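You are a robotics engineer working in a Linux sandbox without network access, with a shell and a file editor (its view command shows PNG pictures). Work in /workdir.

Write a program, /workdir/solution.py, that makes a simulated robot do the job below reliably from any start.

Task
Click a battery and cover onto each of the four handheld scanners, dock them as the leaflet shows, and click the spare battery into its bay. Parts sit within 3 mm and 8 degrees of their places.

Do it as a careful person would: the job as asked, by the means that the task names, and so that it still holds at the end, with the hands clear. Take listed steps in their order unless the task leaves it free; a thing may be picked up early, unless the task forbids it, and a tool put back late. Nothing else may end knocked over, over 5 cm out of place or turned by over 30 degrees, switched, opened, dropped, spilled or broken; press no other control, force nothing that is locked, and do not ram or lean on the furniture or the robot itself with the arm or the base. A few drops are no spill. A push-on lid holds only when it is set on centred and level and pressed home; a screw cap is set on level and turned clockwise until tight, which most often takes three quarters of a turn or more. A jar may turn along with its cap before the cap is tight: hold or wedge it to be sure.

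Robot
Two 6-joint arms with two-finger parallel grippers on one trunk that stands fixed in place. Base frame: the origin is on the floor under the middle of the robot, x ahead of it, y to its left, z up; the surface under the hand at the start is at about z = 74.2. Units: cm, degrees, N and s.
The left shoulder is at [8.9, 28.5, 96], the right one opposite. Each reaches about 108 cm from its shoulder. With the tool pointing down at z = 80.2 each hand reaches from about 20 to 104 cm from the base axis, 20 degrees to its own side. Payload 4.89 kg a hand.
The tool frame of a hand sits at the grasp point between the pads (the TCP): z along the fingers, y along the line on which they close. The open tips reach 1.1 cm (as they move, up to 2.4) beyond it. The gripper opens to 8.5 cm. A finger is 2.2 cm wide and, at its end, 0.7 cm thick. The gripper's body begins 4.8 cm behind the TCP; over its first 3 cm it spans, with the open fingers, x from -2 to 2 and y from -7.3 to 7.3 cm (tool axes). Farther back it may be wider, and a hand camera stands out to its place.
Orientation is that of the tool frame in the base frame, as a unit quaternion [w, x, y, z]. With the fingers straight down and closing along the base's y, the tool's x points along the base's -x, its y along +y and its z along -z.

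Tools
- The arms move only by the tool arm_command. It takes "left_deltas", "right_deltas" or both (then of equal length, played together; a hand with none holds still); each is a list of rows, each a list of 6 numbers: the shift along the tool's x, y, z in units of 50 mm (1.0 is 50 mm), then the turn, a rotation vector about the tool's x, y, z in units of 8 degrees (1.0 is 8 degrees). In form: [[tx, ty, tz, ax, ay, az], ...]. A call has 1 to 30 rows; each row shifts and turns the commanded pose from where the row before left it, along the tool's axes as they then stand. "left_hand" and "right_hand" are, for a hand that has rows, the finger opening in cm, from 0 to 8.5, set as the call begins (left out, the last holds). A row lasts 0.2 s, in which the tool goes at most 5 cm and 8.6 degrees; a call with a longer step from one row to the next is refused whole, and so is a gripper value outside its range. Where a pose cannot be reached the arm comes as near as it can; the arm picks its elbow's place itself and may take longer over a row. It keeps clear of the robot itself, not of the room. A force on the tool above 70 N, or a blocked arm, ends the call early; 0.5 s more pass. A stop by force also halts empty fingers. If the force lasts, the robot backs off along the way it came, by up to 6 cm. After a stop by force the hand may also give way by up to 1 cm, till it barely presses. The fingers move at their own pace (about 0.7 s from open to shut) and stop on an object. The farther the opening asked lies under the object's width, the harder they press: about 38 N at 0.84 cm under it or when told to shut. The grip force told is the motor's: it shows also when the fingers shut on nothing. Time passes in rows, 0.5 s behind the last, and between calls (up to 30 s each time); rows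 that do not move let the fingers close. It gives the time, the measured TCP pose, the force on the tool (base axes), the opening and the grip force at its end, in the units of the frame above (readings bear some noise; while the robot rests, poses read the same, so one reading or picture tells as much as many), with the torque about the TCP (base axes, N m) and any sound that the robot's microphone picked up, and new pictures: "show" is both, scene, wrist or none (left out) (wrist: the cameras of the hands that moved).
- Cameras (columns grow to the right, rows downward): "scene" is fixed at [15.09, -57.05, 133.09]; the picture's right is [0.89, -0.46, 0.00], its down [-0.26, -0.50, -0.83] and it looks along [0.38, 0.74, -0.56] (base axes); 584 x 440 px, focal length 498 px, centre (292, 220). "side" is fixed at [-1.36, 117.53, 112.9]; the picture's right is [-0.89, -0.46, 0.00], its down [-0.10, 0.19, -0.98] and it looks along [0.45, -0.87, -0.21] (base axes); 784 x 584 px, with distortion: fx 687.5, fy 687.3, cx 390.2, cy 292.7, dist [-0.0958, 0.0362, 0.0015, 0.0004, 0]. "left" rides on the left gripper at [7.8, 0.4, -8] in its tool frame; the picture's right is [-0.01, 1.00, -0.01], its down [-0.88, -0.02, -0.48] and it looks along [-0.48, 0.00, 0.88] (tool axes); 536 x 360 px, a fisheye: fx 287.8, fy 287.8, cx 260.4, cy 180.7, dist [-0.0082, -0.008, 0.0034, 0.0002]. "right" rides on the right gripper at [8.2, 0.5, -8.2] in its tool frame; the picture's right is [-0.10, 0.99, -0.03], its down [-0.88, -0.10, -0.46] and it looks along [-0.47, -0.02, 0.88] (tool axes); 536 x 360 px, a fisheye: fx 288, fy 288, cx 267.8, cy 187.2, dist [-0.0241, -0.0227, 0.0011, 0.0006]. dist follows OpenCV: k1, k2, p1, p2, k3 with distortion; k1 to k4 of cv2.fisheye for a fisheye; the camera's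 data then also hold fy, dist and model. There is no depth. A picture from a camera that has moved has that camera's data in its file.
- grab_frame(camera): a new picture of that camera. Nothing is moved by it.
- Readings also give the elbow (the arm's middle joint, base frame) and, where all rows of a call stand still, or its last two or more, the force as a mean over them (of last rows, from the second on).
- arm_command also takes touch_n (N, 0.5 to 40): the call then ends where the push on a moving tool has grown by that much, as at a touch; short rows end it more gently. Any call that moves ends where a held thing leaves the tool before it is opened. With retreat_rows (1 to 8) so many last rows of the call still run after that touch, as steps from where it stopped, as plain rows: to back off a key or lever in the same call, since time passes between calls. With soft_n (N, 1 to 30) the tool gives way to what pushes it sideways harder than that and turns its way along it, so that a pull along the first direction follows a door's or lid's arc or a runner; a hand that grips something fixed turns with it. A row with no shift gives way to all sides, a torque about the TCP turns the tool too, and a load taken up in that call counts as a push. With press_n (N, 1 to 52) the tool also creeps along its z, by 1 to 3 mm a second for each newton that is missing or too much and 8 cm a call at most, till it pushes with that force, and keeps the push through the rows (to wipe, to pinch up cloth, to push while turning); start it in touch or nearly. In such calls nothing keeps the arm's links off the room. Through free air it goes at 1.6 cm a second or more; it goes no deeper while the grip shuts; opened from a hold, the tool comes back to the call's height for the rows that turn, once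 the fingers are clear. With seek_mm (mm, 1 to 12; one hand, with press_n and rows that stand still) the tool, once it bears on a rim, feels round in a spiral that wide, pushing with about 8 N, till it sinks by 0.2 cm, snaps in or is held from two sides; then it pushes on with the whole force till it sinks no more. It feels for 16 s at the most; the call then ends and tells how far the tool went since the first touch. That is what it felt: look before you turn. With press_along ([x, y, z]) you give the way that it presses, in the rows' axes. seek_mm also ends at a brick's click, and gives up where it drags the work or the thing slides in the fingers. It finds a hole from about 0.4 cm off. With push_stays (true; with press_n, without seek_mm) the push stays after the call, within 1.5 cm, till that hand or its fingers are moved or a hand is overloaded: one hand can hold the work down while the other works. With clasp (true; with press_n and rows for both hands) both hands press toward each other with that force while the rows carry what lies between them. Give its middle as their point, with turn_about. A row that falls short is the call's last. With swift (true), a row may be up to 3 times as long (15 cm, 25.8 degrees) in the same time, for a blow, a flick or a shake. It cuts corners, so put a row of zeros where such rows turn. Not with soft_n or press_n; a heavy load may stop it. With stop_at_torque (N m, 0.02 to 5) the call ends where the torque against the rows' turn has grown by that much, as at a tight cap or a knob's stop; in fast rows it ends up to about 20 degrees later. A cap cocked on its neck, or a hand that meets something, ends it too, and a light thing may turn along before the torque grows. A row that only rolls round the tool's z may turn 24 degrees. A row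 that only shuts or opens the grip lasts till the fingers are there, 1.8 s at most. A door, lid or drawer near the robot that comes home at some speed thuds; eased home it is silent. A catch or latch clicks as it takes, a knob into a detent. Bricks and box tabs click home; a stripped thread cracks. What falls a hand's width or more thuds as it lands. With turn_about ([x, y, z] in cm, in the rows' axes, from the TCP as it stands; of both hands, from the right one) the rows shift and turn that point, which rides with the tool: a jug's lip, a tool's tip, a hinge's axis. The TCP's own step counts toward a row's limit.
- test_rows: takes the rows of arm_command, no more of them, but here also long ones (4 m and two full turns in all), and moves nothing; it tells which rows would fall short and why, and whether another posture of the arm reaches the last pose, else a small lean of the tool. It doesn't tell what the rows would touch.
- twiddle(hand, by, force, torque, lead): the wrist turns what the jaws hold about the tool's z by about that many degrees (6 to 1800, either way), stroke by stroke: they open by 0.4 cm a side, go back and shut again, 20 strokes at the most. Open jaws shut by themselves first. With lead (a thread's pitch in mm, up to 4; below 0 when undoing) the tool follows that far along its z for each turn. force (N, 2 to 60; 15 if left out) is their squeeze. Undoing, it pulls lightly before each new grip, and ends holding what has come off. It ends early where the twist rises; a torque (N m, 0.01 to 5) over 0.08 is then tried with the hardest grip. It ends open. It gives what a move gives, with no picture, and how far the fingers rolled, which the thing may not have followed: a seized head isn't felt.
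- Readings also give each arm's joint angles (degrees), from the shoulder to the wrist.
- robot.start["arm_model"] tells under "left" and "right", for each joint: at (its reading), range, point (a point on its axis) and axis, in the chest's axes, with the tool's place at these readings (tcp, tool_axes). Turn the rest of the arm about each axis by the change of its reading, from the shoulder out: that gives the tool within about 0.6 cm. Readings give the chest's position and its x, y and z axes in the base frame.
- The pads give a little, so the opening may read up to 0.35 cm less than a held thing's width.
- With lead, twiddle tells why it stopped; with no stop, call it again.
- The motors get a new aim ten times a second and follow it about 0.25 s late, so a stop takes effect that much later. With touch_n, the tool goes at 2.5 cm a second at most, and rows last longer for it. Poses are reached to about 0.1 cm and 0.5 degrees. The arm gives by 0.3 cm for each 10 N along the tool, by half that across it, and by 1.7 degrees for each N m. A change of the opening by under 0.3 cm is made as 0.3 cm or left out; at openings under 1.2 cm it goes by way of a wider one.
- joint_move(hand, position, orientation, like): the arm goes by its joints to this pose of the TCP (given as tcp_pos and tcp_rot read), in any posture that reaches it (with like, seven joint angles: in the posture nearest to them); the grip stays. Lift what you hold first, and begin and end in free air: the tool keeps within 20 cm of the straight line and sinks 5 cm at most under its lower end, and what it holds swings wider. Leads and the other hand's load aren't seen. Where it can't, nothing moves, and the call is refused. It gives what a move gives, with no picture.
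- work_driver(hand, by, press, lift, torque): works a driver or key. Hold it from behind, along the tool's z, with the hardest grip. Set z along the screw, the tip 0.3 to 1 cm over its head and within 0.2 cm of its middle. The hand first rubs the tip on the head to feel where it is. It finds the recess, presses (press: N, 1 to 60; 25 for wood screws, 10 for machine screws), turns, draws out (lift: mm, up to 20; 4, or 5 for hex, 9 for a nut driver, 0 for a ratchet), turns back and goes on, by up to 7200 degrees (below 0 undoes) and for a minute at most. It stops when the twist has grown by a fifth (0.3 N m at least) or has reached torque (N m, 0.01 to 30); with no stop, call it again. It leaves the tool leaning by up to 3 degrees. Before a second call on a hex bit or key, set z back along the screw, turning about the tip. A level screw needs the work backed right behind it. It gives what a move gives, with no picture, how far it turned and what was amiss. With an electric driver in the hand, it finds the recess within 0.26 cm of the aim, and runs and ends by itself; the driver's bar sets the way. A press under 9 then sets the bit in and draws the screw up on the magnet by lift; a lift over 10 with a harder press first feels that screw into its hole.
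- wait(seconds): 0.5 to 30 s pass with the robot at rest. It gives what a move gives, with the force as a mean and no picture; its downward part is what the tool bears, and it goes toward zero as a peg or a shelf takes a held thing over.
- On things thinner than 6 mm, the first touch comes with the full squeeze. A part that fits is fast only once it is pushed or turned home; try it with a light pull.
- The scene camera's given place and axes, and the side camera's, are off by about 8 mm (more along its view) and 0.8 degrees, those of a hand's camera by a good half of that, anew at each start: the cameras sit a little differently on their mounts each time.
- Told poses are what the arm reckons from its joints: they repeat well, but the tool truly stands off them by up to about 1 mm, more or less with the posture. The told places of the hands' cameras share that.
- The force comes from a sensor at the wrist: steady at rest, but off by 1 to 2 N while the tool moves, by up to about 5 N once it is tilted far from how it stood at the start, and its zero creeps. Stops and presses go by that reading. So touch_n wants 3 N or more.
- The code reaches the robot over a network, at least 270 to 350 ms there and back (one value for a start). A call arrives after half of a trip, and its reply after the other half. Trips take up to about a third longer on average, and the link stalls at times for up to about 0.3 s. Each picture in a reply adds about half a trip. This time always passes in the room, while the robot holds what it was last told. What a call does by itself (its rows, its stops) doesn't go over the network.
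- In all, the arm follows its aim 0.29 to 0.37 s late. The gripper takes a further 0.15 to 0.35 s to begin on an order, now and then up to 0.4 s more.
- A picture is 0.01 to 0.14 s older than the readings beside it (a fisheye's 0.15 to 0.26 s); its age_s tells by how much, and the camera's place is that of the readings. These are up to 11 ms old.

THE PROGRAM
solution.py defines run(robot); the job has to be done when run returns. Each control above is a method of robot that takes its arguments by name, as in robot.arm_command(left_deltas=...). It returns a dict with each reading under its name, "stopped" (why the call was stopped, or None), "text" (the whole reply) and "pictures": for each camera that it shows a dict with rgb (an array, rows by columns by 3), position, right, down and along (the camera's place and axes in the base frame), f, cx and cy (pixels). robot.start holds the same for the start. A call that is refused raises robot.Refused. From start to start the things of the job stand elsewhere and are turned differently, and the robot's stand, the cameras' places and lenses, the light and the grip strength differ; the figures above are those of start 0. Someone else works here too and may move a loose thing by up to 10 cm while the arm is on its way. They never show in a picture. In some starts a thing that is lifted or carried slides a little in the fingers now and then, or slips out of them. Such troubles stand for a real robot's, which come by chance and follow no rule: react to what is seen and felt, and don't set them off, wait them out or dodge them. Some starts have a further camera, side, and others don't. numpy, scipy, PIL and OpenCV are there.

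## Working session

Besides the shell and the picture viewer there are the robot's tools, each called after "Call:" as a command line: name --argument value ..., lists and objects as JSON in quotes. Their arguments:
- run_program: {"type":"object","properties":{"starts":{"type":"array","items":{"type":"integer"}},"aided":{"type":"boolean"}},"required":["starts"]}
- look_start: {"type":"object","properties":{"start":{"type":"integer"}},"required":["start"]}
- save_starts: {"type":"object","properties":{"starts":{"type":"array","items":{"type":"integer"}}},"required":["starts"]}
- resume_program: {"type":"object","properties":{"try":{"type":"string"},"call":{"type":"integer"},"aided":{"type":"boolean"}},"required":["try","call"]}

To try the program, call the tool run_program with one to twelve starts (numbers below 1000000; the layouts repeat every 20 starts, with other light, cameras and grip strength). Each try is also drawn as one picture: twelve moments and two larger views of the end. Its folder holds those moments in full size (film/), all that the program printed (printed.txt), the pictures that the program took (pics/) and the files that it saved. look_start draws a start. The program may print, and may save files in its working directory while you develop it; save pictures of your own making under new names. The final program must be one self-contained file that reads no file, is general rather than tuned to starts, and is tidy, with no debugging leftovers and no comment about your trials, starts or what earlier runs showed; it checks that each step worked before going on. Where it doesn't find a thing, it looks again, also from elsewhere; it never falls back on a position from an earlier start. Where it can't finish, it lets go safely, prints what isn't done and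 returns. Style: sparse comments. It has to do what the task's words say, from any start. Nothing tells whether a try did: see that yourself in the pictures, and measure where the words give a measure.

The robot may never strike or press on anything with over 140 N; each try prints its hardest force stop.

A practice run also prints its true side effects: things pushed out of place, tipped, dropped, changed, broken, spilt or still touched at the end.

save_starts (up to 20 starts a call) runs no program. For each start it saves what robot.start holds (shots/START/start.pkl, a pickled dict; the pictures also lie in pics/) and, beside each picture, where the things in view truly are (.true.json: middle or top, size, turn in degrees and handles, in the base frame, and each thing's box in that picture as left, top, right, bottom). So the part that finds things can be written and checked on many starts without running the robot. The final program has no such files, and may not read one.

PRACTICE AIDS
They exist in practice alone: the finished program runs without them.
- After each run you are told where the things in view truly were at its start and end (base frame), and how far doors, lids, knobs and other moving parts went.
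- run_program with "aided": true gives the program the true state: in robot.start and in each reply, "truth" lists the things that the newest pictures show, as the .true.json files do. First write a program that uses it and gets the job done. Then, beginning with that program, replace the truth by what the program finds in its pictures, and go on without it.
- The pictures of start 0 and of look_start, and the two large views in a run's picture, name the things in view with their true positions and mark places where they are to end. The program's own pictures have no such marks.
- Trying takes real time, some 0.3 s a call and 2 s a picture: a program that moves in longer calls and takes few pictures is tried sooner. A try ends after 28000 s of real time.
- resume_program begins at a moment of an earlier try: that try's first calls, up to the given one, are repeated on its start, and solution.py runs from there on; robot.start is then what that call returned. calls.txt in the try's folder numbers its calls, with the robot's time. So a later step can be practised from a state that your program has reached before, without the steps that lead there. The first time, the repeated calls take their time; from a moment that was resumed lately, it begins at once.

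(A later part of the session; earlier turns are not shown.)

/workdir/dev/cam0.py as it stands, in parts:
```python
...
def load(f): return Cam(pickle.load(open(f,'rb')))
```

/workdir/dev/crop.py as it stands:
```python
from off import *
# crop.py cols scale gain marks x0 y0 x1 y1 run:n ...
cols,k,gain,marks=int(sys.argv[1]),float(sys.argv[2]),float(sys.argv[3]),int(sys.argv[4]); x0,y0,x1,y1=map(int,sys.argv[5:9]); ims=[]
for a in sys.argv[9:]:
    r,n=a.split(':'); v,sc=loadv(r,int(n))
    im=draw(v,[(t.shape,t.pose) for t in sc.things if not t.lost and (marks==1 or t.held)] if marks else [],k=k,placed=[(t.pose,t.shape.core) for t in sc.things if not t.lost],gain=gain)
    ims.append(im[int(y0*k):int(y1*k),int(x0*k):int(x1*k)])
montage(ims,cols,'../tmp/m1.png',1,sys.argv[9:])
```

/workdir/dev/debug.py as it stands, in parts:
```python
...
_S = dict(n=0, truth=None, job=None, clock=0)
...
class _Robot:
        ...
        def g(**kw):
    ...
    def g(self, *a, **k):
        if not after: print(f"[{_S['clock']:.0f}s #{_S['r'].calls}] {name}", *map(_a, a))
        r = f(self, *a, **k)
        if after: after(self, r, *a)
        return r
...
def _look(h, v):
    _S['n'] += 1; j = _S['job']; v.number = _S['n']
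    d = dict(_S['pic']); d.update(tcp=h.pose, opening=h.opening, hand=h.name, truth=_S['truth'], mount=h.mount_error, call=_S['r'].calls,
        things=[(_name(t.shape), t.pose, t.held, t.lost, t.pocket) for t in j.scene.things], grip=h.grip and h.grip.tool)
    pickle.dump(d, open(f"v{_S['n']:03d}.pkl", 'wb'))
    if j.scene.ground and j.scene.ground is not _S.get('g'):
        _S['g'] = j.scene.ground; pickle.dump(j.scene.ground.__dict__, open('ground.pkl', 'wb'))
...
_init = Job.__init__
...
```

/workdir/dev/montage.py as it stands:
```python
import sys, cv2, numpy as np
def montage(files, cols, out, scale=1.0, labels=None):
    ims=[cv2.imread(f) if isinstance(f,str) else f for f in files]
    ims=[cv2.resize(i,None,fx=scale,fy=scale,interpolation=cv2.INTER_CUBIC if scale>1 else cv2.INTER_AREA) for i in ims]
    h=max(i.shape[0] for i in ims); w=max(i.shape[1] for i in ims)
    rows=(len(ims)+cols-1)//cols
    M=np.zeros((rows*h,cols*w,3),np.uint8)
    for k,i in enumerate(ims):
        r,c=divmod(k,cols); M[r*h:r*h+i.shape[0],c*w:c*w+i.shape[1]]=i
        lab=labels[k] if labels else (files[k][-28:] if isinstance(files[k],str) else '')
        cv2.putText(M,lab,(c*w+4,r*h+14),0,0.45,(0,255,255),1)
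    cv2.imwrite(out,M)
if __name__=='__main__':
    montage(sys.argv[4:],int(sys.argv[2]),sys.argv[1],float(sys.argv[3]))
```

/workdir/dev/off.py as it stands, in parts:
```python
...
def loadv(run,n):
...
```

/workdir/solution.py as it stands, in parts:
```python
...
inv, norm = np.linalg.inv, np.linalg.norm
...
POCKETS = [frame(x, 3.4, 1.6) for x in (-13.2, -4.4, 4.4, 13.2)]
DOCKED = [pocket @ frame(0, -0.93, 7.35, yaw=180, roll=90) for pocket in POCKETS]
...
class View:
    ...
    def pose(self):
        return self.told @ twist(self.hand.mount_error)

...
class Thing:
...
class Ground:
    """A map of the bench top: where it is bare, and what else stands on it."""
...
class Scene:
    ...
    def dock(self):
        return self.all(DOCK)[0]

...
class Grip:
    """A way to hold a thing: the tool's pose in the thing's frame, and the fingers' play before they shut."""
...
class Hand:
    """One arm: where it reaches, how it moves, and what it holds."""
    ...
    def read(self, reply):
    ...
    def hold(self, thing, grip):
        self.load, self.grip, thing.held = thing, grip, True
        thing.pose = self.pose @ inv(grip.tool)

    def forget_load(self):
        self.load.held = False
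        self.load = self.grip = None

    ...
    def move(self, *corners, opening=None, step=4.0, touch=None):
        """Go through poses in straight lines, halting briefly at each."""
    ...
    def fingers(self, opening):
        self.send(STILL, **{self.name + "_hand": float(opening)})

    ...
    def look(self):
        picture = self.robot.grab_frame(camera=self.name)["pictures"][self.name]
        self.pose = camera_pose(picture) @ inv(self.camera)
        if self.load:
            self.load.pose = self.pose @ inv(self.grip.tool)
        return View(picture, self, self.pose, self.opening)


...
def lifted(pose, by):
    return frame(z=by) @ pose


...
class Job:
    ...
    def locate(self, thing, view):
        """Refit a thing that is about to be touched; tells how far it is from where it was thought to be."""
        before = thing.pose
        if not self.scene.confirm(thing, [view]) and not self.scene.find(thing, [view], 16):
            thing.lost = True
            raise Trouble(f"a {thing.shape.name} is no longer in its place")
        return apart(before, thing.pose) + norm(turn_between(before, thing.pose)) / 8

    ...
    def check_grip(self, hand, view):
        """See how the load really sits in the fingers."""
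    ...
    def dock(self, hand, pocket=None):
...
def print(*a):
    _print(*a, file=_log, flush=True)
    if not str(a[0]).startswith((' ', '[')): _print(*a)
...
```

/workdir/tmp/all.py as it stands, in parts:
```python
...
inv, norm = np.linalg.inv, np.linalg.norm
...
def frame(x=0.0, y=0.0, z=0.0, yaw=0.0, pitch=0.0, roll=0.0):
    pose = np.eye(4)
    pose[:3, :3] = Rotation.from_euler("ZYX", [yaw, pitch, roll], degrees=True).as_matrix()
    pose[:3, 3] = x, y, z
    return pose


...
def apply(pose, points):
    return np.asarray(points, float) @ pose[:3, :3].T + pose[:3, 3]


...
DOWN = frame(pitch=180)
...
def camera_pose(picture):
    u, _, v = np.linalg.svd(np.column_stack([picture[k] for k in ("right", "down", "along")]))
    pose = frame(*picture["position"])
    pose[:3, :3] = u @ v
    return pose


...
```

View /workdir/tmp/m1.png

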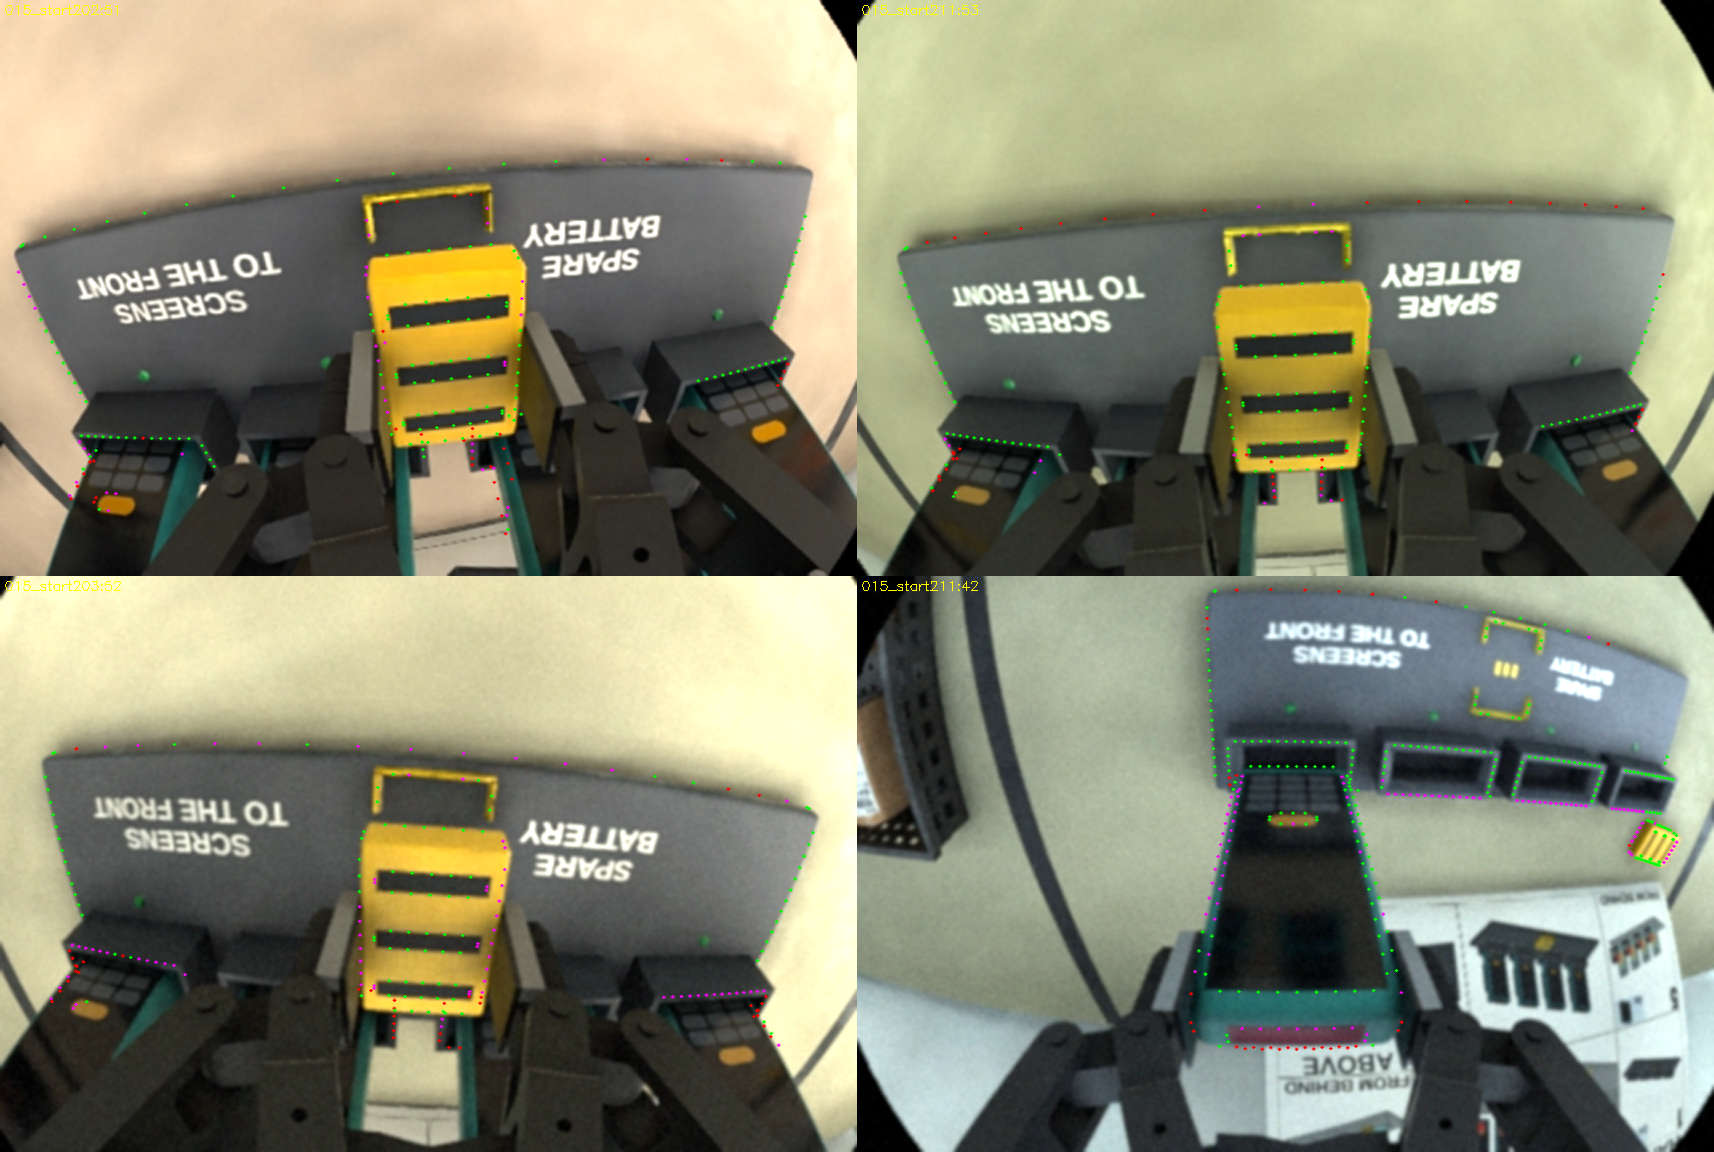

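```bash
cd /workdir/dev; export OMP_NUM_THREADS=1; sed -n '258,262p' ../runs/015_start202/calls.txt | cut -c1-260; grep -A9 "v67 grip\|v66 grip" ../runs/015_start202/log.txt | cut -c1-140; python3 - <<'E'
from off import *
ims=[]
for s,cam,hand in ((0,'side','left'),(0,'scene','right'),(3,'side','left')):
    st=pickle.load(open(f'../shots/{s}/start.pkl','rb'))
    if cam not in st['pictures']: continue
    p=st['pictures'][cam]; C=camera_pose(p); T=frame(*st[hand+'_tcp_pos'])@DOWN
    K=np.array([[p['f'],0,p['cx']],[0,p.get('fy',p['f']),p['cy']],[0,0,1]])
    pr=lambda P: cv2.projectPoints(apply(inv(C)@T,P),np.zeros(3),np.zeros(3),K,np.array(p.get('dist') or [0]*5,float))[0][:,0]
    k=4 if cam=='side' else 3
    im=cv2.resize(np.clip(p['rgb'][...,::-1]*1.8,0,255).astype(np.uint8),None,fx=k,fy=k,interpolation=cv2.INTER_CUBIC)
    for z in range(0,-26,-2):
        for uv in pr([(x,0,z) for x in (-4,0,4)]): cv2.circle(im,tuple(((uv+.5)*k).astype(int)),2,(0,0,255) if z%10 else (0,255,0),-1)
    c=(pr([(0,0,-11)])[0]*k).astype(int); im=cv2.copyMakeBorder(im,500,500,500,500,0)
    ims.append(im[c[1]+500-400:c[1]+500+400,c[0]+500-280:c[0]+500+280])
montage(ims,3,'../tmp/m1.png',1,list('abc'))
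E
```

```text
258 633.1 s grab_frame
259 634.8 s arm_command
260 636.2 s arm_command
261 637.6 s arm_command
262 641.8 s arm_command
    v67 grip BATTERY shift [-0.  0.  0.] turn [0.03 0.   0.01] sup 1.00/1.00 shown 1.00 err [ 0.13 -0.09 -0.03] yaw -0.2 tilt 1
    v67 confirm DOCK(76.5,20.3,-91) True sup 0.76 shown 0.35 err [ 0.01 -0.   -0.03] yaw 0.1 tilt 0
      #302 touch_n=6 z=78.55 F=[-1.5, 0.1, -1.4] op=3.59 heard=snap 
      #303 nudge [73.64 20.31 78.55] [-2.35  0.03 -2.03] True
    v68 confirm STOCKED(76.3,20.3,-90) True sup 0.74 shown 0.53 err [-0.15  0.01 -0.03] yaw 0.8 tilt 0
done
tilts [([80.3, 7.0, 83.3], 95), ([80.0, 24.7, 83.3], 90), ([79.9, 15.9, 83.3], 90), ([80.7, 33.4, 83.3], 95)]
cpu 23 calls 308 pics 68 clock 753.0Traceback (most recent call last):
  File "<stdin>", line 12, in <module>
  File "<stdin>", line 8, in <lambda>
ValueError: The truth value of an array with more than one element is ambiguous. Use a.any() or a.all()
```

View /workdir/tmp/m1.png

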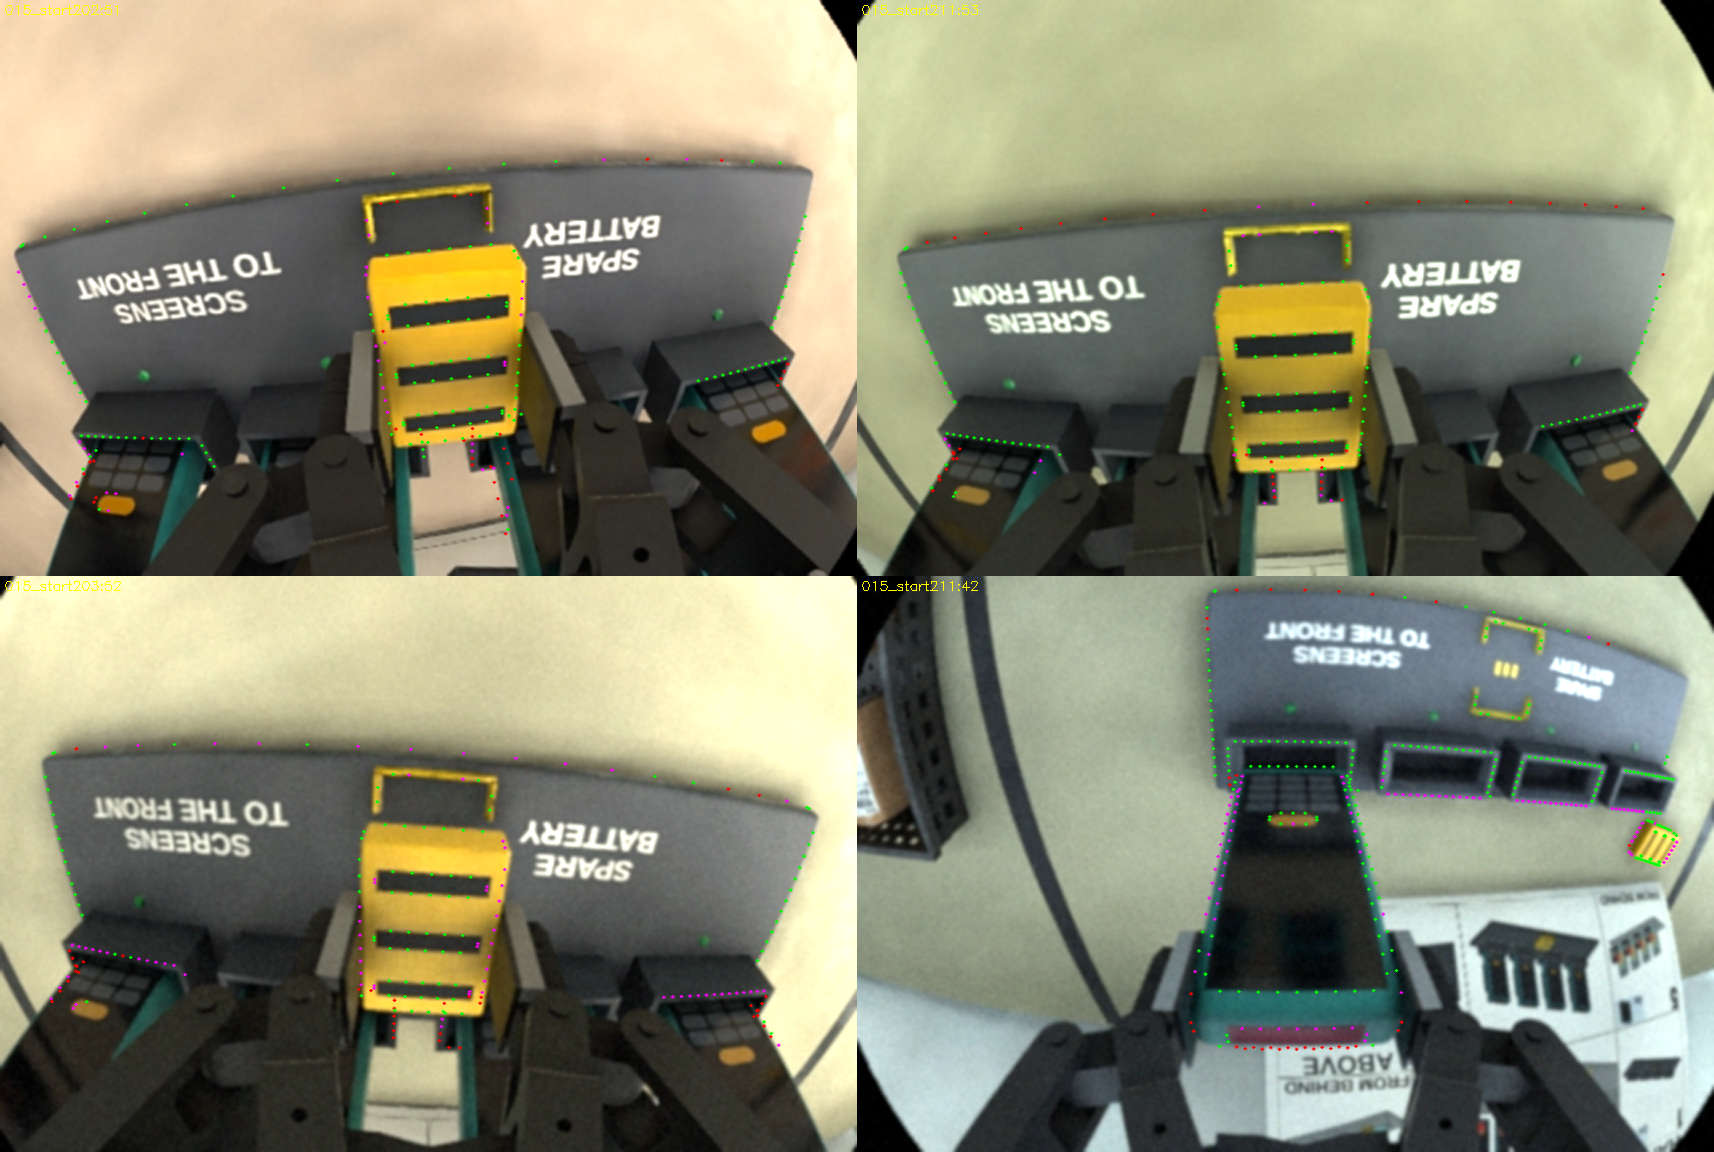

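```bash
cd /workdir/dev; cat > ex6.py <<'E'
def run(robot):
    h=Hand.__new__(Hand); h.robot=robot; h.name='left'; h.load=None; h.clicked=False
    r=robot.wait(seconds=0.5); print(r['text'][:900])
    for k in range(3):
        r=robot.arm_command(left_deltas=[[0,0,0.06,0,0,0]]*3,touch_n=6); print(r['stopped'],r['left_tcp_pos'],r['left_wrist_force'],r['left_torque'])
    for k in range(3):
        r=robot.arm_command(left_deltas=[[0,0,0.02,0,0,0]]+[[0]*6]*3); print(r['stopped'],r['left_tcp_pos'],r['left_wrist_force'],r['left_torque'])
    for c in ('scene','side'):
        try: robot.grab_frame(camera=c)
        except Exception as e: print(e)
E
cat src/*.py ex6.py > ../solution.py
```

```text
(no output)
```

Call:
resume_program --try "015_start202" --call 258 --aided true

```text
start 202: the program ran to its end; ended at 646 s after 9 calls; force stops 0; side effects: hs unit2 is still touched; hs cell1 is still touched; picture: runs/016_start202/film.png
truly, at the start (base frame, cm): charging dock middle [76.5, 20.3, 76.6], turned -91.0 degrees; handheld scanner middle [55.7, 31.0, 75.6], turned -66.0 degrees; handheld scanner middle [59.0, 23.2, 75.6], turned -73.0 degrees; handheld scanner middle [59.1, 15.3, 75.6], turned -78.0 degrees; handheld scanner middle [59.9, 2.1, 75.6], turned -108.0 degrees; scanner battery middle [61.3, 50.5, 75.2], turned 138.0 degrees; scanner battery middle [50.3, 50.3, 75.2], turned 25.0 degrees; scanner battery middle [79.8, -1.9, 75.2], turned -103.0 degrees; scanner battery middle [55.2, 41.6, 75.2], turned -80.0 degrees; scanner battery middle [66.4, -7.7, 75.2], turned -15.0 degrees; battery cover middle [58.6, -8.4, 75.3], turned 148.0 degrees; battery cover middle [80.7, 44.1, 75.3], turned -100.0 degrees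; battery cover middle [87.5, 24.3, 75.3], turned 166.0 degrees; battery cover middle [92.0, -5.4, 75.3], turned 163.0 degrees; small parcel middle [65.1, -24.6, 78.5], turned -70.0 degrees; small parcel middle [79.1, -21.3, 77.9], turned -69.0 degrees
truly, at the end (base frame, cm): charging dock middle [76.5, 20.3, 76.6], turned -91.0 degrees; handheld scanner middle [80.3, 7.0, 83.3], turned 89.0 degrees; handheld scanner middle [80.0, 24.7, 83.3], turned 90.0 degrees; handheld scanner middle [79.9, 15.9, 83.3], turned 89.0 degrees; handheld scanner middle [80.7, 33.4, 83.3], turned 89.0 degrees; scanner battery middle [73.8, 20.5, 80.3], turned -91.0 degrees; battery cover middle [82.3, 33.4, 83.8], turned 89.0 degrees; battery cover middle [81.9, 7.0, 83.8], turned 89.0 degrees; battery cover middle [81.6, 24.7, 83.9], turned 90.0 degrees; battery cover middle [81.5, 15.8, 83.9], turned 89.0 degrees; scanner leaflet middle [102.5, 23.7, 87.8], turned -81.0 degrees; small parcel middle [79.1, -21.3, 77.9], turned -69.0 degrees; small parcel middle [73.9, -47.1, 78.9], turned 113.0 degrees; orange plug middle [75.6, 64.0, 75.1], turned -111.0 degrees; orange lead middle [61.9, 62.5, 75.0]; small parcel middle [71.0, -39.6, 77.8], turned -69.0 degrees
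clock: 634.6
left_tcp_pos: [73.73, 20.38, 82.43]
left_tcp_rot: [0.003, 0.007, 1.0, 0.0]
left_wrist_force: [-0.4, -0.4, -1.0]
left_mean force: [-0.44, -0.22, -0.84]
left_torque: [0.04, -0.02, -0.02]
left_opening: 3.59
left_grip_force: 58.9
left_joint angles: [6.8, 39.9, 0.0, 84.2, 124.4, 90.0, 6.1]
left_elbow: [33.01, 38.09, 128.6]
right_tcp_pos: [42.09, -55.01, 108.12]
right_tcp_rot: [0.0, -0.002, 1.0, -0.002]
right_wrist_force: [1.9, 0.5, -0.2]
right_mean force: [1.88, 0.46, -0.34]
right_torque: [-0.05, 0.28, 0.0]
right_opening: 8.03
right_grip_force: 0.0
right_joint angles: [-40.2, -17.9, 0.0, 114.0, 96.2, 90.1, -40.4]
right_elbow: [-3.5, -33.01, 136.4]
chest position: [-0.01, -0.01, 96.01]
chest axes: [[1.0, 0.0, 0.0], [0.0, 1.0, 0.0], [0.0, 0.0, 1.0]]
stopped in row 3 (left hand): the force on the tool changed by as much as was asked; the commanded pose now lies on the row's line, as far along as the tool got [73.87, 20.4, 82.33] [-1.1, 0.3, 1.5] [0.02, -0.22, 0.01]
stopped in row 3 (left hand): the force on the tool changed by as much as was asked; the commanded pose now lies on the row's line, as far along as the tool got [73.82, 20.32, 82.28] [0.2, 0.1, 1.7] [0.03, -0.07, 0.01]
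stopped in row 3 (left hand): the force on the tool changed by as much as was asked; the commanded pose now lies on the row's line, as far along as the tool got [73.84, 20.39, 82.3] [-0.2, -0.8, 1.8] [0.12, -0.11, -0.03]
None [73.76, 20.35, 82.32] [0.6, -0.2, 2.5] [0.1, -0.08, -0.01]
None [73.81, 20.36, 82.31] [0.3, -0.1, 3.2] [0.11, -0.18, -0.02]
None [73.81, 20.39, 82.28] [0.1, -1.3, 5.1] [0.26, -0.29, -0.01]
```

```bash
cd /workdir/dev; ls ../runs/016_start202/pics | tail -8; ls ../runs/016_start202/film; python3 - <<'E'
from off import *
ims=[]
for f in sorted(glob.glob('../runs/016_start202/pics/*_s*.png'))[-2:]:
    p=json.load(open(f[:-4]+'.json')); print(f,list(p))
    p={**p,**p.get('camera',{})} if isinstance(p.get('camera'),dict) else p
    ims.append(cv2.resize(np.clip(cv2.imread(f)*1.5,0,255).astype(np.uint8),(900,675),interpolation=cv2.INTER_CUBIC))
montage(ims,2,'../tmp/m1.png',1,list('abc'))
E
```

```text
305_left.json
305_left.png
313_scene.json
313_scene.png
314_side.json
314_side.png
00_0s.png
01_31s.png
02_57s.png
03_101s.png
04_126s.png
05_161s.png
06_207s.png
07_259s.png
08_324s.png
09_452s.png
10_564s.png
11_646s.png
../runs/016_start202/pics/313_scene.png ['position', 'right', 'down', 'along', 'f', 'cx', 'cy', 'age_s']
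../runs/016_start202/pics/314_side.png ['position', 'right', 'down', 'along', 'f', 'cx', 'cy', 'fy', 'dist', 'model', 'age_s']
```

View /workdir/tmp/m1.png

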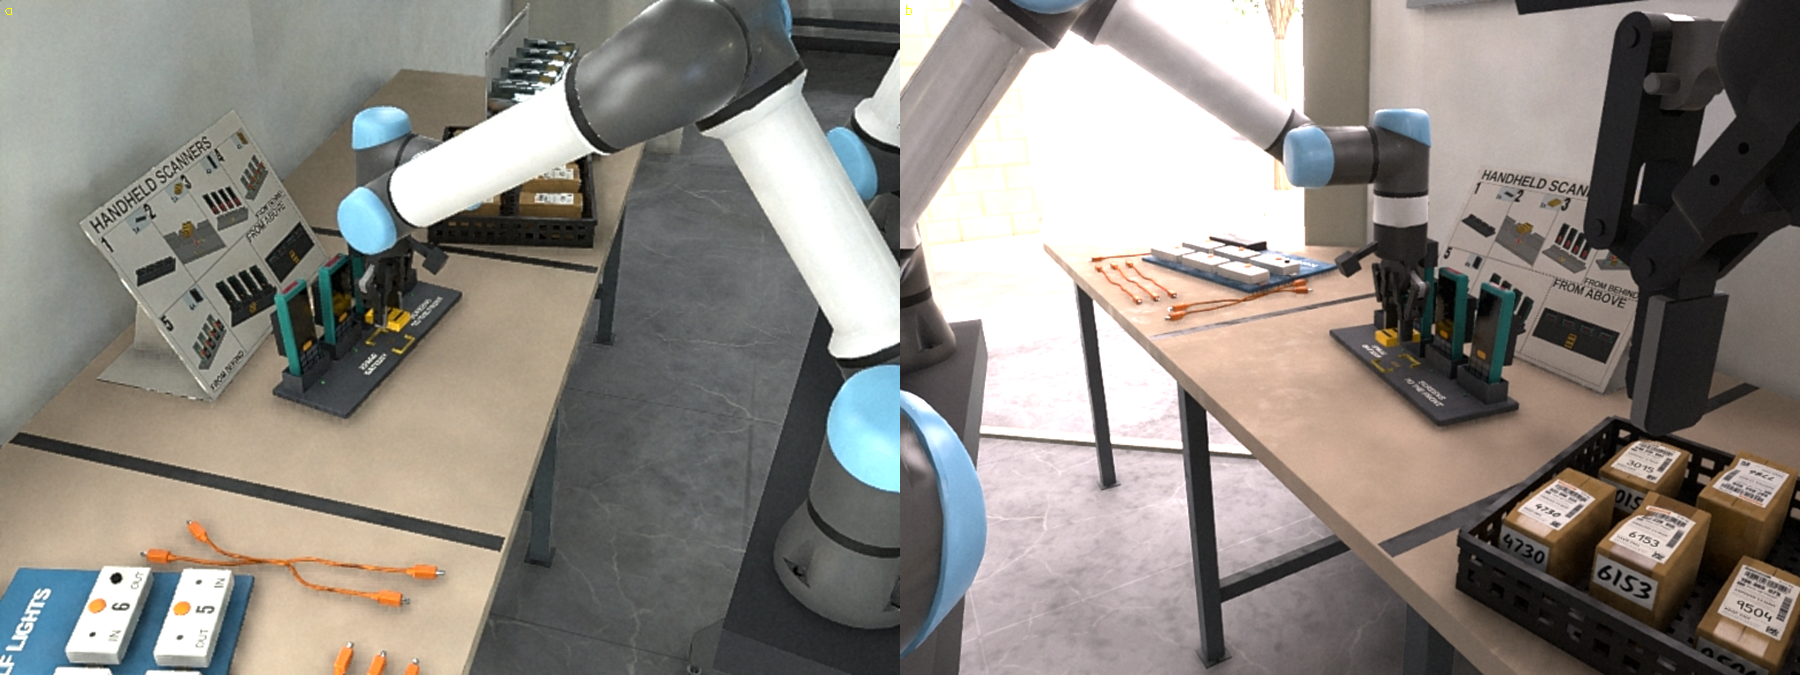

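```bash
cd /workdir/dev; cat > ex6.py <<'E'
def run(robot):
    h=Hand.__new__(Hand); h.robot=robot; h.name='left'; h.load=None; h.clicked=False; h.side=1; h.base=np.array([8.9,28.5,96])
    h.read(robot.wait(seconds=0.5))
    for yaw,y in ((0,24.7),(0,20.3),(45,24.7),(-45,24.7)):
        for d in (7,6.3,5.7,5.1,4.5,3.9,3.3):
            P=frame(78.9-d,y,84.5,yaw)@DOWN
            h.move(lifted(h.pose,84.5-h.pose[2,3]),P)
            t=h.move(lifted(P,-4.5),step=0.4,touch=4)
            r=robot.wait(seconds=0.5)
            print(yaw,y,d,t,round(90.8-h.pose[2,3],2),r['left_wrist_force'],r['left_torque'])
            if t: break
E
cat src/*.py ex6.py > ../solution.py
```

```text
(no output)
```

Call:
resume_program --try "015_start202" --call 258

```text
start 202: the program ran to its end; ended at 758 s after 55 calls; force stops 0; side effects: hs unit2 is still touched; hs cell1 is still touched; picture: runs/017_start202/film.png
truly, at the start (base frame, cm): charging dock middle [76.5, 20.3, 76.6], turned -91.0 degrees; handheld scanner middle [55.7, 31.0, 75.6], turned -66.0 degrees; handheld scanner middle [59.0, 23.2, 75.6], turned -73.0 degrees; handheld scanner middle [59.1, 15.3, 75.6], turned -78.0 degrees; handheld scanner middle [59.9, 2.1, 75.6], turned -108.0 degrees; scanner battery middle [61.3, 50.5, 75.2], turned 138.0 degrees; scanner battery middle [50.3, 50.3, 75.2], turned 25.0 degrees; scanner battery middle [79.8, -1.9, 75.2], turned -103.0 degrees; scanner battery middle [55.2, 41.6, 75.2], turned -80.0 degrees; scanner battery middle [66.4, -7.7, 75.2], turned -15.0 degrees; battery cover middle [58.6, -8.4, 75.3], turned 148.0 degrees; battery cover middle [80.7, 44.1, 75.3], turned -100.0 degrees; battery cover middle [87.5,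 24.3, 75.3], turned 166.0 degrees; battery cover middle [92.0, -5.4, 75.3], turned 163.0 degrees; small parcel middle [65.1, -24.6, 78.5], turned -70.0 degrees; small parcel middle [79.1, -21.3, 77.9], turned -69.0 degrees
truly, at the end (base frame, cm): charging dock middle [76.5, 20.3, 76.6], turned -91.0 degrees; handheld scanner middle [80.3, 7.0, 83.3], turned 89.0 degrees; handheld scanner middle [80.1, 24.7, 83.3], turned 88.0 degrees; handheld scanner middle [79.9, 15.9, 83.3], turned 89.0 degrees; handheld scanner middle [80.7, 33.4, 83.3], turned 89.0 degrees; scanner battery middle [74.4, 24.8, 80.4], turned -135.0 degrees; battery cover middle [82.3, 33.4, 83.8], turned 89.0 degrees; battery cover middle [81.9, 7.0, 83.8], turned 89.0 degrees; battery cover middle [81.7, 24.7, 83.9], turned 88.0 degrees; battery cover middle [81.5, 15.8, 83.9], turned 89.0 degrees; scanner leaflet middle [102.5, 23.7, 87.8], turned -81.0 degrees; orange plug middle [75.6, 64.0, 75.1], turned -111.0 degrees; orange lead middle [61.9, 62.5, 75.0]; orange lead middle [63.7, 65.2, 74.9]; orange plug middle [48.2, 57.9, 75.1], turned -69.0 degrees; small parcel middle [73.9, -47.1, 78.9], turned 113.0 degrees
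0 24.7 7 False 10.84 [0.1, -0.8, -0.4] [0.11, 0.03, -0.01]
0 24.7 6.3 False 10.72 [-0.1, -0.9, -0.2] [0.13, 0.01, 0.0]
0 24.7 5.7 False 10.76 [-0.3, -0.4, -0.7] [0.07, -0.02, 0.0]
0 24.7 5.1 True 8.43 [-0.4, -0.5, -0.9] [0.08, -0.05, -0.01]
0 20.3 7 False 10.75 [-0.1, -0.4, -0.2] [0.04, 0.01, -0.01]
0 20.3 6.3 False 10.78 [-0.1, -1.1, -0.6] [0.17, -0.01, 0.01]
0 20.3 5.7 False 10.73 [-0.1, -0.8, -0.2] [0.13, -0.01, 0.01]
0 20.3 5.1 True 8.47 [0.1, -0.2, -0.2] [0.05, 0.0, 0.0]
45 24.7 7 False 10.86 [0.2, -0.8, -0.5] [0.11, 0.03, 0.01]
45 24.7 6.3 False 10.83 [-0.4, -0.1, -0.3] [0.02, -0.05, 0.01]
45 24.7 5.7 False 10.72 [-0.1, -0.2, -0.8] [0.05, 0.0, -0.01]
45 24.7 5.1 False 10.72 [0.0, -0.4, -1.1] [0.07, 0.03, -0.02]
45 24.7 4.5 True 8.39 [0.0, -0.6, -0.1] [0.1, -0.03, -0.02]
-45 24.7 7 False 10.85 [0.3, -0.6, -0.6] [0.11, 0.04, 0.0]
-45 24.7 6.3 False 10.85 [-0.2, -0.7, -0.5] [0.11, -0.01, 0.0]
-45 24.7 5.7 False 10.77 [-0.2, -0.5, -0.4] [0.06, -0.04, 0.0]
-45 24.7 5.1 False 10.82 [-0.2, -0.4, -0.2] [0.09, -0.02, 0.0]
-45 24.7 4.5 True 8.4 [-0.8, 0.0, 0.6] [0.01, -0.12, 0.02]
```

```bash
cd /workdir/dev; cat > t17.py <<'E'
from off import *
rows=[]
for d in sorted(glob.glob('../runs/'+sys.argv[1])):
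    r=d.split('/')[-1]; fs=sorted(glob.glob(d+'/v*.pkl'))
    T=pickle.load(open(fs[-1],'rb'))['truth']; v,sc=loadv(r,len(fs))
    D=[t for t in T if t['name']=='charging dock']
    if not D: continue
    S=[t for t in T if t['name']=='handheld scanner' and t['tilt']>60]
    if len(S)<4: continue
    Dp=frame(*D[0]['centre'],D[0]['yaw'])
    print(r,[(*(apply(inv(Dp),t['centre'])).round(2).tolist()[:2],t['tilt']) for t in sorted(S,key=lambda t:apply(inv(Dp),t['centre'])[0])])
print(S[0])
E
python3 t17.py '01[45]_*'; cat ex5.py | head -50; python3 crop.py 1 4 3.0 0 230 30 480 150 014_start5:37
```

```text
014_start12 [(-13.12, 4.16, 95), (-4.43, 4.16, 95), (4.54, 4.05, 95), (13.2, 3.96, 95)]
014_start16 [(-13.25, 3.92, 95), (-4.52, 4.06, 95), (4.39, 4.06, 95), (13.2, 4.09, 95)]
014_start8 [(-13.14, 3.73, 92), (-4.43, 4.08, 95), (4.37, 4.02, 95), (13.17, 3.97, 95)]
014_start9 [(-13.2, 3.79, 93), (-4.38, 3.8, 93), (4.47, 3.52, 90), (13.29, 3.54, 90)]
015_start200 [(-13.17, 4.06, 95), (-4.36, 4.05, 95), (4.44, 4.05, 95), (13.25, 4.04, 95)]
015_start202 [(-13.17, 3.97, 95), (-4.46, 3.42, 90), (4.34, 3.48, 90), (13.23, 4.03, 95)]
015_start203 [(-13.12, 3.71, 92), (-4.36, 3.99, 95), (4.54, 4.04, 95), (13.32, 3.51, 90)]
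015_start204 [(-13.18, 3.86, 93), (-4.53, 3.91, 93), (4.4, 4.11, 95), (13.18, 3.99, 93)]
015_start205 [(-13.05, 4.18, 95), (-4.34, 4.09, 95), (4.46, 4.02, 95), (13.23, 3.63, 92)]
015_start206 [(-13.3, 4.0, 95), (-4.5, 4.0, 95), (4.4, 4.1, 95), (13.1, 4.1, 95)]
015_start207 [(-13.15, 4.0, 95), (-4.4, 4.08, 95), (4.45, 4.06, 95), (13.21, 4.14, 95)]
015_start208 [(-13.13, 4.03, 95), (-4.33, 4.08, 95), (4.37, 4.02, 95), (13.17, 4.07, 95)]
015_start209 [(-13.21, 3.99, 95), (-4.49, 4.0, 95), (4.33, 4.01, 95), (13.09, 3.52, 90)]
015_start210 [(-13.14, 3.84, 93), (-4.34, 4.05, 95), (4.36, 4.05, 95), (13.28, 3.57, 90)]
015_start211 [(-13.18, 3.63, 90), (-4.37, 3.51, 90), (4.4, 4.1, 95), (13.18, 3.49, 90)]
{'name': 'handheld scanner', 'centre': [73.5, 1.2, 83.7], 'size': [5.6, 14.8, 2.2], 'yaw': 94.0, 'tilt': 90, 'foot_top_z': [76.3, 91.1]}
import numpy as np
def run(robot):
    s=robot.start
    h='left' if s['left_opening']<6.0 and s['left_grip_force']>20 else 'right'
    def show(tag,o): print(tag,o[h+'_tcp_pos'],o.get(h+'_mean force',o[h+'_wrist_force']),o[h+'_torque'],o[h+'_opening'],o[h+'_grip_force'],o.get('heard'),o['stopped'] and o['stopped'][:60])
    show('start',s)
    T=robot.grab_frame(camera=h).get('truth',[]); p=np.array(s[h+'_tcp_pos'])
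    print([(t['name'][-7:],t['centre'],t['yaw'],t.get('tilt')) for t in T if np.linalg.norm(np.array(t['centre'])-p)<5])
    for i in range(10):
        o=robot.arm_command(**{h+'_deltas':[[0,0,0.04,0,0,0],[0]*6,[0]*6,[0]*6]}); show(i,o)
        if o.get('heard') or o['stopped']: break
    T=robot.grab_frame(camera=h).get('truth',[])
    print([(t['name'][-7:],t['centre'],t['yaw'],t.get('tilt')) for t in T if np.linalg.norm(np.array(t['centre'])-p)<5])
```

View /workdir/tmp/m1.png

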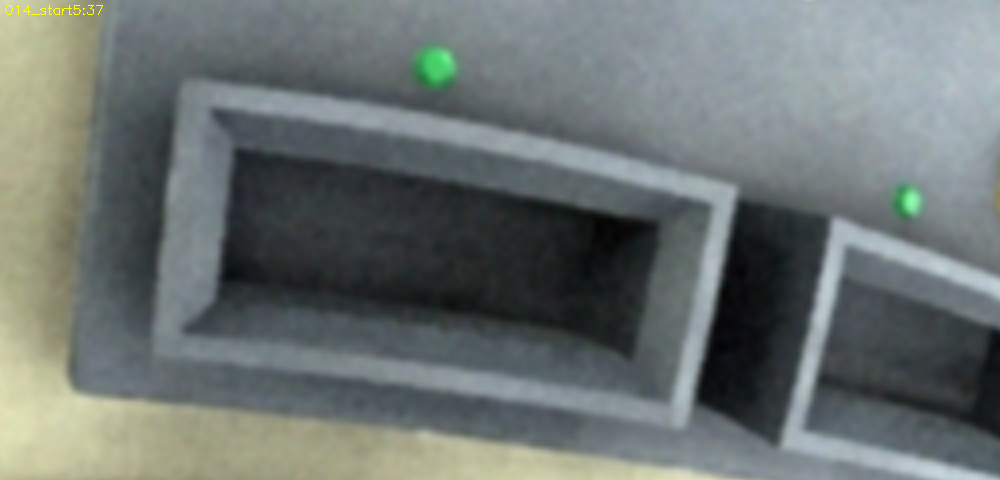

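```bash
cd /workdir/dev; cat > t18.py <<'E'
from off import *
for d in sorted(glob.glob('../runs/'+sys.argv[1])):
    r=d.split('/')[-1]; fs=sorted(glob.glob(d+'/v*.pkl')); H={}
    for f in fs[30:]:
        p=pickle.load(open(f,'rb')); T=p['truth']; D=[t for t in T if t['name']=='charging dock']
        if not D: continue
        Dp=frame(*D[0]['centre'],D[0]['yaw'])
        for t in T:
            q=apply(inv(Dp),t['centre'])
            if t['name']=='handheld scanner' and t['tilt']>80 and q[2]<6.9: H.setdefault(round((q[0]+13.2)/8.8),[]).append(t['tilt']-90)
    L=[l.split()[1:] for l in open(d+'/log.txt') if '] dock' in l]
    print(r,{k:''.join(map(str,v))[:14] for k,v in H.items()},[(l[0],l[2][0],l[3] if len(l)>3 else '') for l in L])
E
python3 t18.py '015_*'
```

```text
015_start200 {2: '555555555555', 0: '555555555', 3: '555555', 1: '555'} [('#190]', 'r', '2'), ('#214]', 'r', '0'), ('#237]', 'l', '3'), ('#261]', 'l', '1')]
015_start201 {} []
015_start202 {0: '55555555555555', 3: '55555555555555', 1: '00000000000000', 2: '00000000000000'} [('#171]', 'l', '0'), ('#194]', 'r', '3'), ('#217]', 'l', '1'), ('#241]', 'l', '2')]
015_start203 {2: '55555555555', 0: '22222222', 3: '00000', 1: '55'} [('#190]', 'r', '2'), ('#213]', 'l', '0'), ('#236]', 'r', '3'), ('#259]', 'l', '1')]
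015_start204 {2: '555555555555', 0: '333333333', 3: '333333', 1: '333'} [('#178]', 'l', '2'), ('#202]', 'l', '0'), ('#225]', 'r', '3'), ('#249]', 'r', '1')]
015_start205 {0: '555555555555', 2: '555555555', 1: '555555', 3: '222'} [('#180]', 'l', '0'), ('#203]', 'r', '2'), ('#227]', 'r', '1'), ('#251]', 'r', '3')]
015_start206 {0: '555555555555', 2: '555555555', 3: '555555', 1: '555'} [('#172]', 'r', '0'), ('#195]', 'l', '2'), ('#219]', 'l', '3'), ('#243]', 'r', '1')]
015_start207 {3: '555555555555', 1: '555555555', 2: '555555', 0: '555'} [('#193]', 'r', '3'), ('#217]', 'r', '1'), ('#240]', 'l', '2'), ('#264]', 'l', '0')]
015_start208 {2: '555555555555', 0: '555555555', 1: '555555', 3: '555'} [('#201]', 'r', '2'), ('#225]', 'l', '0'), ('#249]', 'l', '1'), ('#272]', 'r', '3')]
015_start209 {0: '555555555555', 2: '555555555', 1: '555555', 3: '000'} [('#171]', 'r', '0'), ('#195]', 'r', '2'), ('#220]', 'r', '1'), ('#244]', 'l', '3')]
015_start210 {2: '555555555555', 0: '333333333', 1: '555555', 3: '000'} [('#188]', 'r', '2'), ('#211]', 'l', '0'), ('#235]', 'l', '1'), ('#258]', 'r', '3')]
015_start211 {3: '00000000000000', 1: '00000000000000', 0: '00000000000000', 2: '55555555555555'} [('#182]', 'r', '3'), ('#206]', 'r', '1'), ('#229]', 'l', '0'), ('#252]', 'r', '2')]
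```

```bash
cd /workdir/dev; cat > res.py <<'E'
from off import *
import base64,zlib,os
# res.py RUN n [extra.py] : build a solution.py that goes on from look n of a run
run,n=sys.argv[1],int(sys.argv[2]); d=pickle.load(open(f'../runs/{run}/v{n:03d}.pkl','rb'))
S=dict(things=d['things'],grip=d['grip'],hand=d['hand'],call=d['call'],n=n,ground=pickle.load(open(f'../runs/{run}/ground.pkl','rb')),cam={},mount={},loads=d.get('loads'))
if 'cams' in d: S['cam'],S['mount']=d['cams'],d['mounts']
else:
  for f in sorted(glob.glob(f'../runs/{run}/v*.pkl')):
    p=pickle.load(open(f,'rb')); S['cam'][p['hand']]=inv(p['tcp'])@camera_pose(p); S['mount'][p['hand']]=p['mount']
blob=base64.b85encode(zlib.compress(pickle.dumps(S),9)).decode()
out=src+open('debug.py').read()+f'''
import base64,zlib
_R=pickle.loads(zlib.decompress(base64.b85decode({blob!r})))
def _resume(self, r):
    _S['job']=self; r.calls=_R['call']; _S['n']=_R['n']
    st=r.start=dict(r.wait(seconds=0.5)); st['pictures']={{h:dict(position=[0,0,0],right=[1,0,0],down=[0,1,0],along=[0,0,1]) for h in _R['cam']}}
    st['arm_model']={ {h:dict(point=[list(map(float,m['point'][0]))]) for h,m in pickle.load(open('../shots/0/start.pkl','rb'))['arm_model'].items() if h in ('left','right')} }
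    _init(self, r); sc=self.scene; self.surveyed=True
    sc.ground=Ground.__new__(Ground); sc.ground.__dict__.update(_R['ground'])
    for h in self.hands: h.camera,h.mount_error=_R['cam'][h.name],_R['mount'][h.name]
    for nm,pose,held,lost,pocket in _R['things']:
        t=Thing(globals()[nm],pose); t.lost,t.pocket=lost,pocket; sc.things.append(t)
        if held:
            h=self.hands[_R['hand']=='right']; w=float(abs(_R['grip'][:3,1])@t.shape.size); w=min(t.shape.size,key=lambda s:abs(s-h.opening))
            h.hold(t,Grip(_R['grip'],w,1.8))
    self.middle=sc.dock.pose[1,3]
Job.__init__=_resume
'''+(open(sys.argv[3]).read() if len(sys.argv)>3 else '')
open('../solution.py','w').write(out); print('call',d['call'],len(out))
E
python3 - <<'E'
s=open('/workdir/dev/debug.py').read()
s=s.replace("grip=h.grip and h.grip.tool)","grip=h.grip and h.grip.tool,\n        cams={g.name: g.camera for g in j.hands}, mounts={g.name: g.mount_error for g in j.hands})")
open('/workdir/dev/debug.py','w').write(s)
E
grep -m1 -A2 "\] dock" ../runs/015_start206/log.txt
cat > ex7.py <<'E'
def _run(robot):
    job=Job(robot); scene=job.scene; hand=next(h for h in job.hands if h.load); scanner=hand.load; grip=hand.grip; pocket=0
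    view=hand.look(); job.check_grip(hand,view); job.locate(scene.dock,view); grip=hand.grip
    tool=scene.dock.pose@DOCKED[pocket]@grip.tool; foot=scene.dock.pose@POCKETS[pocket]
    lean=lambda a,y=0: foot@frame(y=y,roll=a)@inv(foot)@tool
    def state(tag):
        T=robot.grab_frame(camera=hand.name)['truth']; t=min([t for t in T if t['name']=='handheld scanner'],key=lambda t:norm(t['centre']-foot[:3,3]))
        D=[t for t in T if t['name']=='charging dock'][0]
        print(tag,'tilt',t['tilt'],apply(inv(frame(*D['centre'],D['yaw'])),t['centre']),hand.force,'dock',D['centre'][:2],D['yaw'])
    hand.move(lifted(tool,3.6),step=1.0)
    for a,b in ((4,4),(4,1),(2.5,2.5),(6,1.5),(0,0),(5,5)):
        hand.move(lifted(tool,0.4),step=0.5,touch=8)
        hand.move(lifted(lean(a),0.4))
        hand.move(lifted(lean(a),-0.8),step=0.3,touch=8); dz=hand.pose[2,3]-lean(a)[2,3]
        state(f'{a},{b} down {dz:.2f}')
        if a!=b: hand.move(lifted(lean(b),dz-0.2)); state('.  back')
        hand.forget_load(); hand.fingers(6.6); state('.  open')
        hand.move(lifted(tool,dz)); hand.fingers(0); hand.hold(scanner,grip)
E
python3 res.py 015_start206 $(grep -m1 -A1 "\] dock" ../runs/015_start206/log.txt | tail -1 | sed 's/ *v\([0-9]*\).*/\1/') ex7.py
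```

```text
[413s #172] dock right 0
    v42 grip COVERED shift [ 0.03 -0.18  0.18] turn [-0.   -0.    0.44] sup 0.91/0.92 shown 0.85 
    v42 confirm DOCK(63.6,-0.0,-89) True sup 0.69 shown 0.72 err [-0.02 -0.01 -0.08] yaw -0.3 tilt 0
call 175 460676
```

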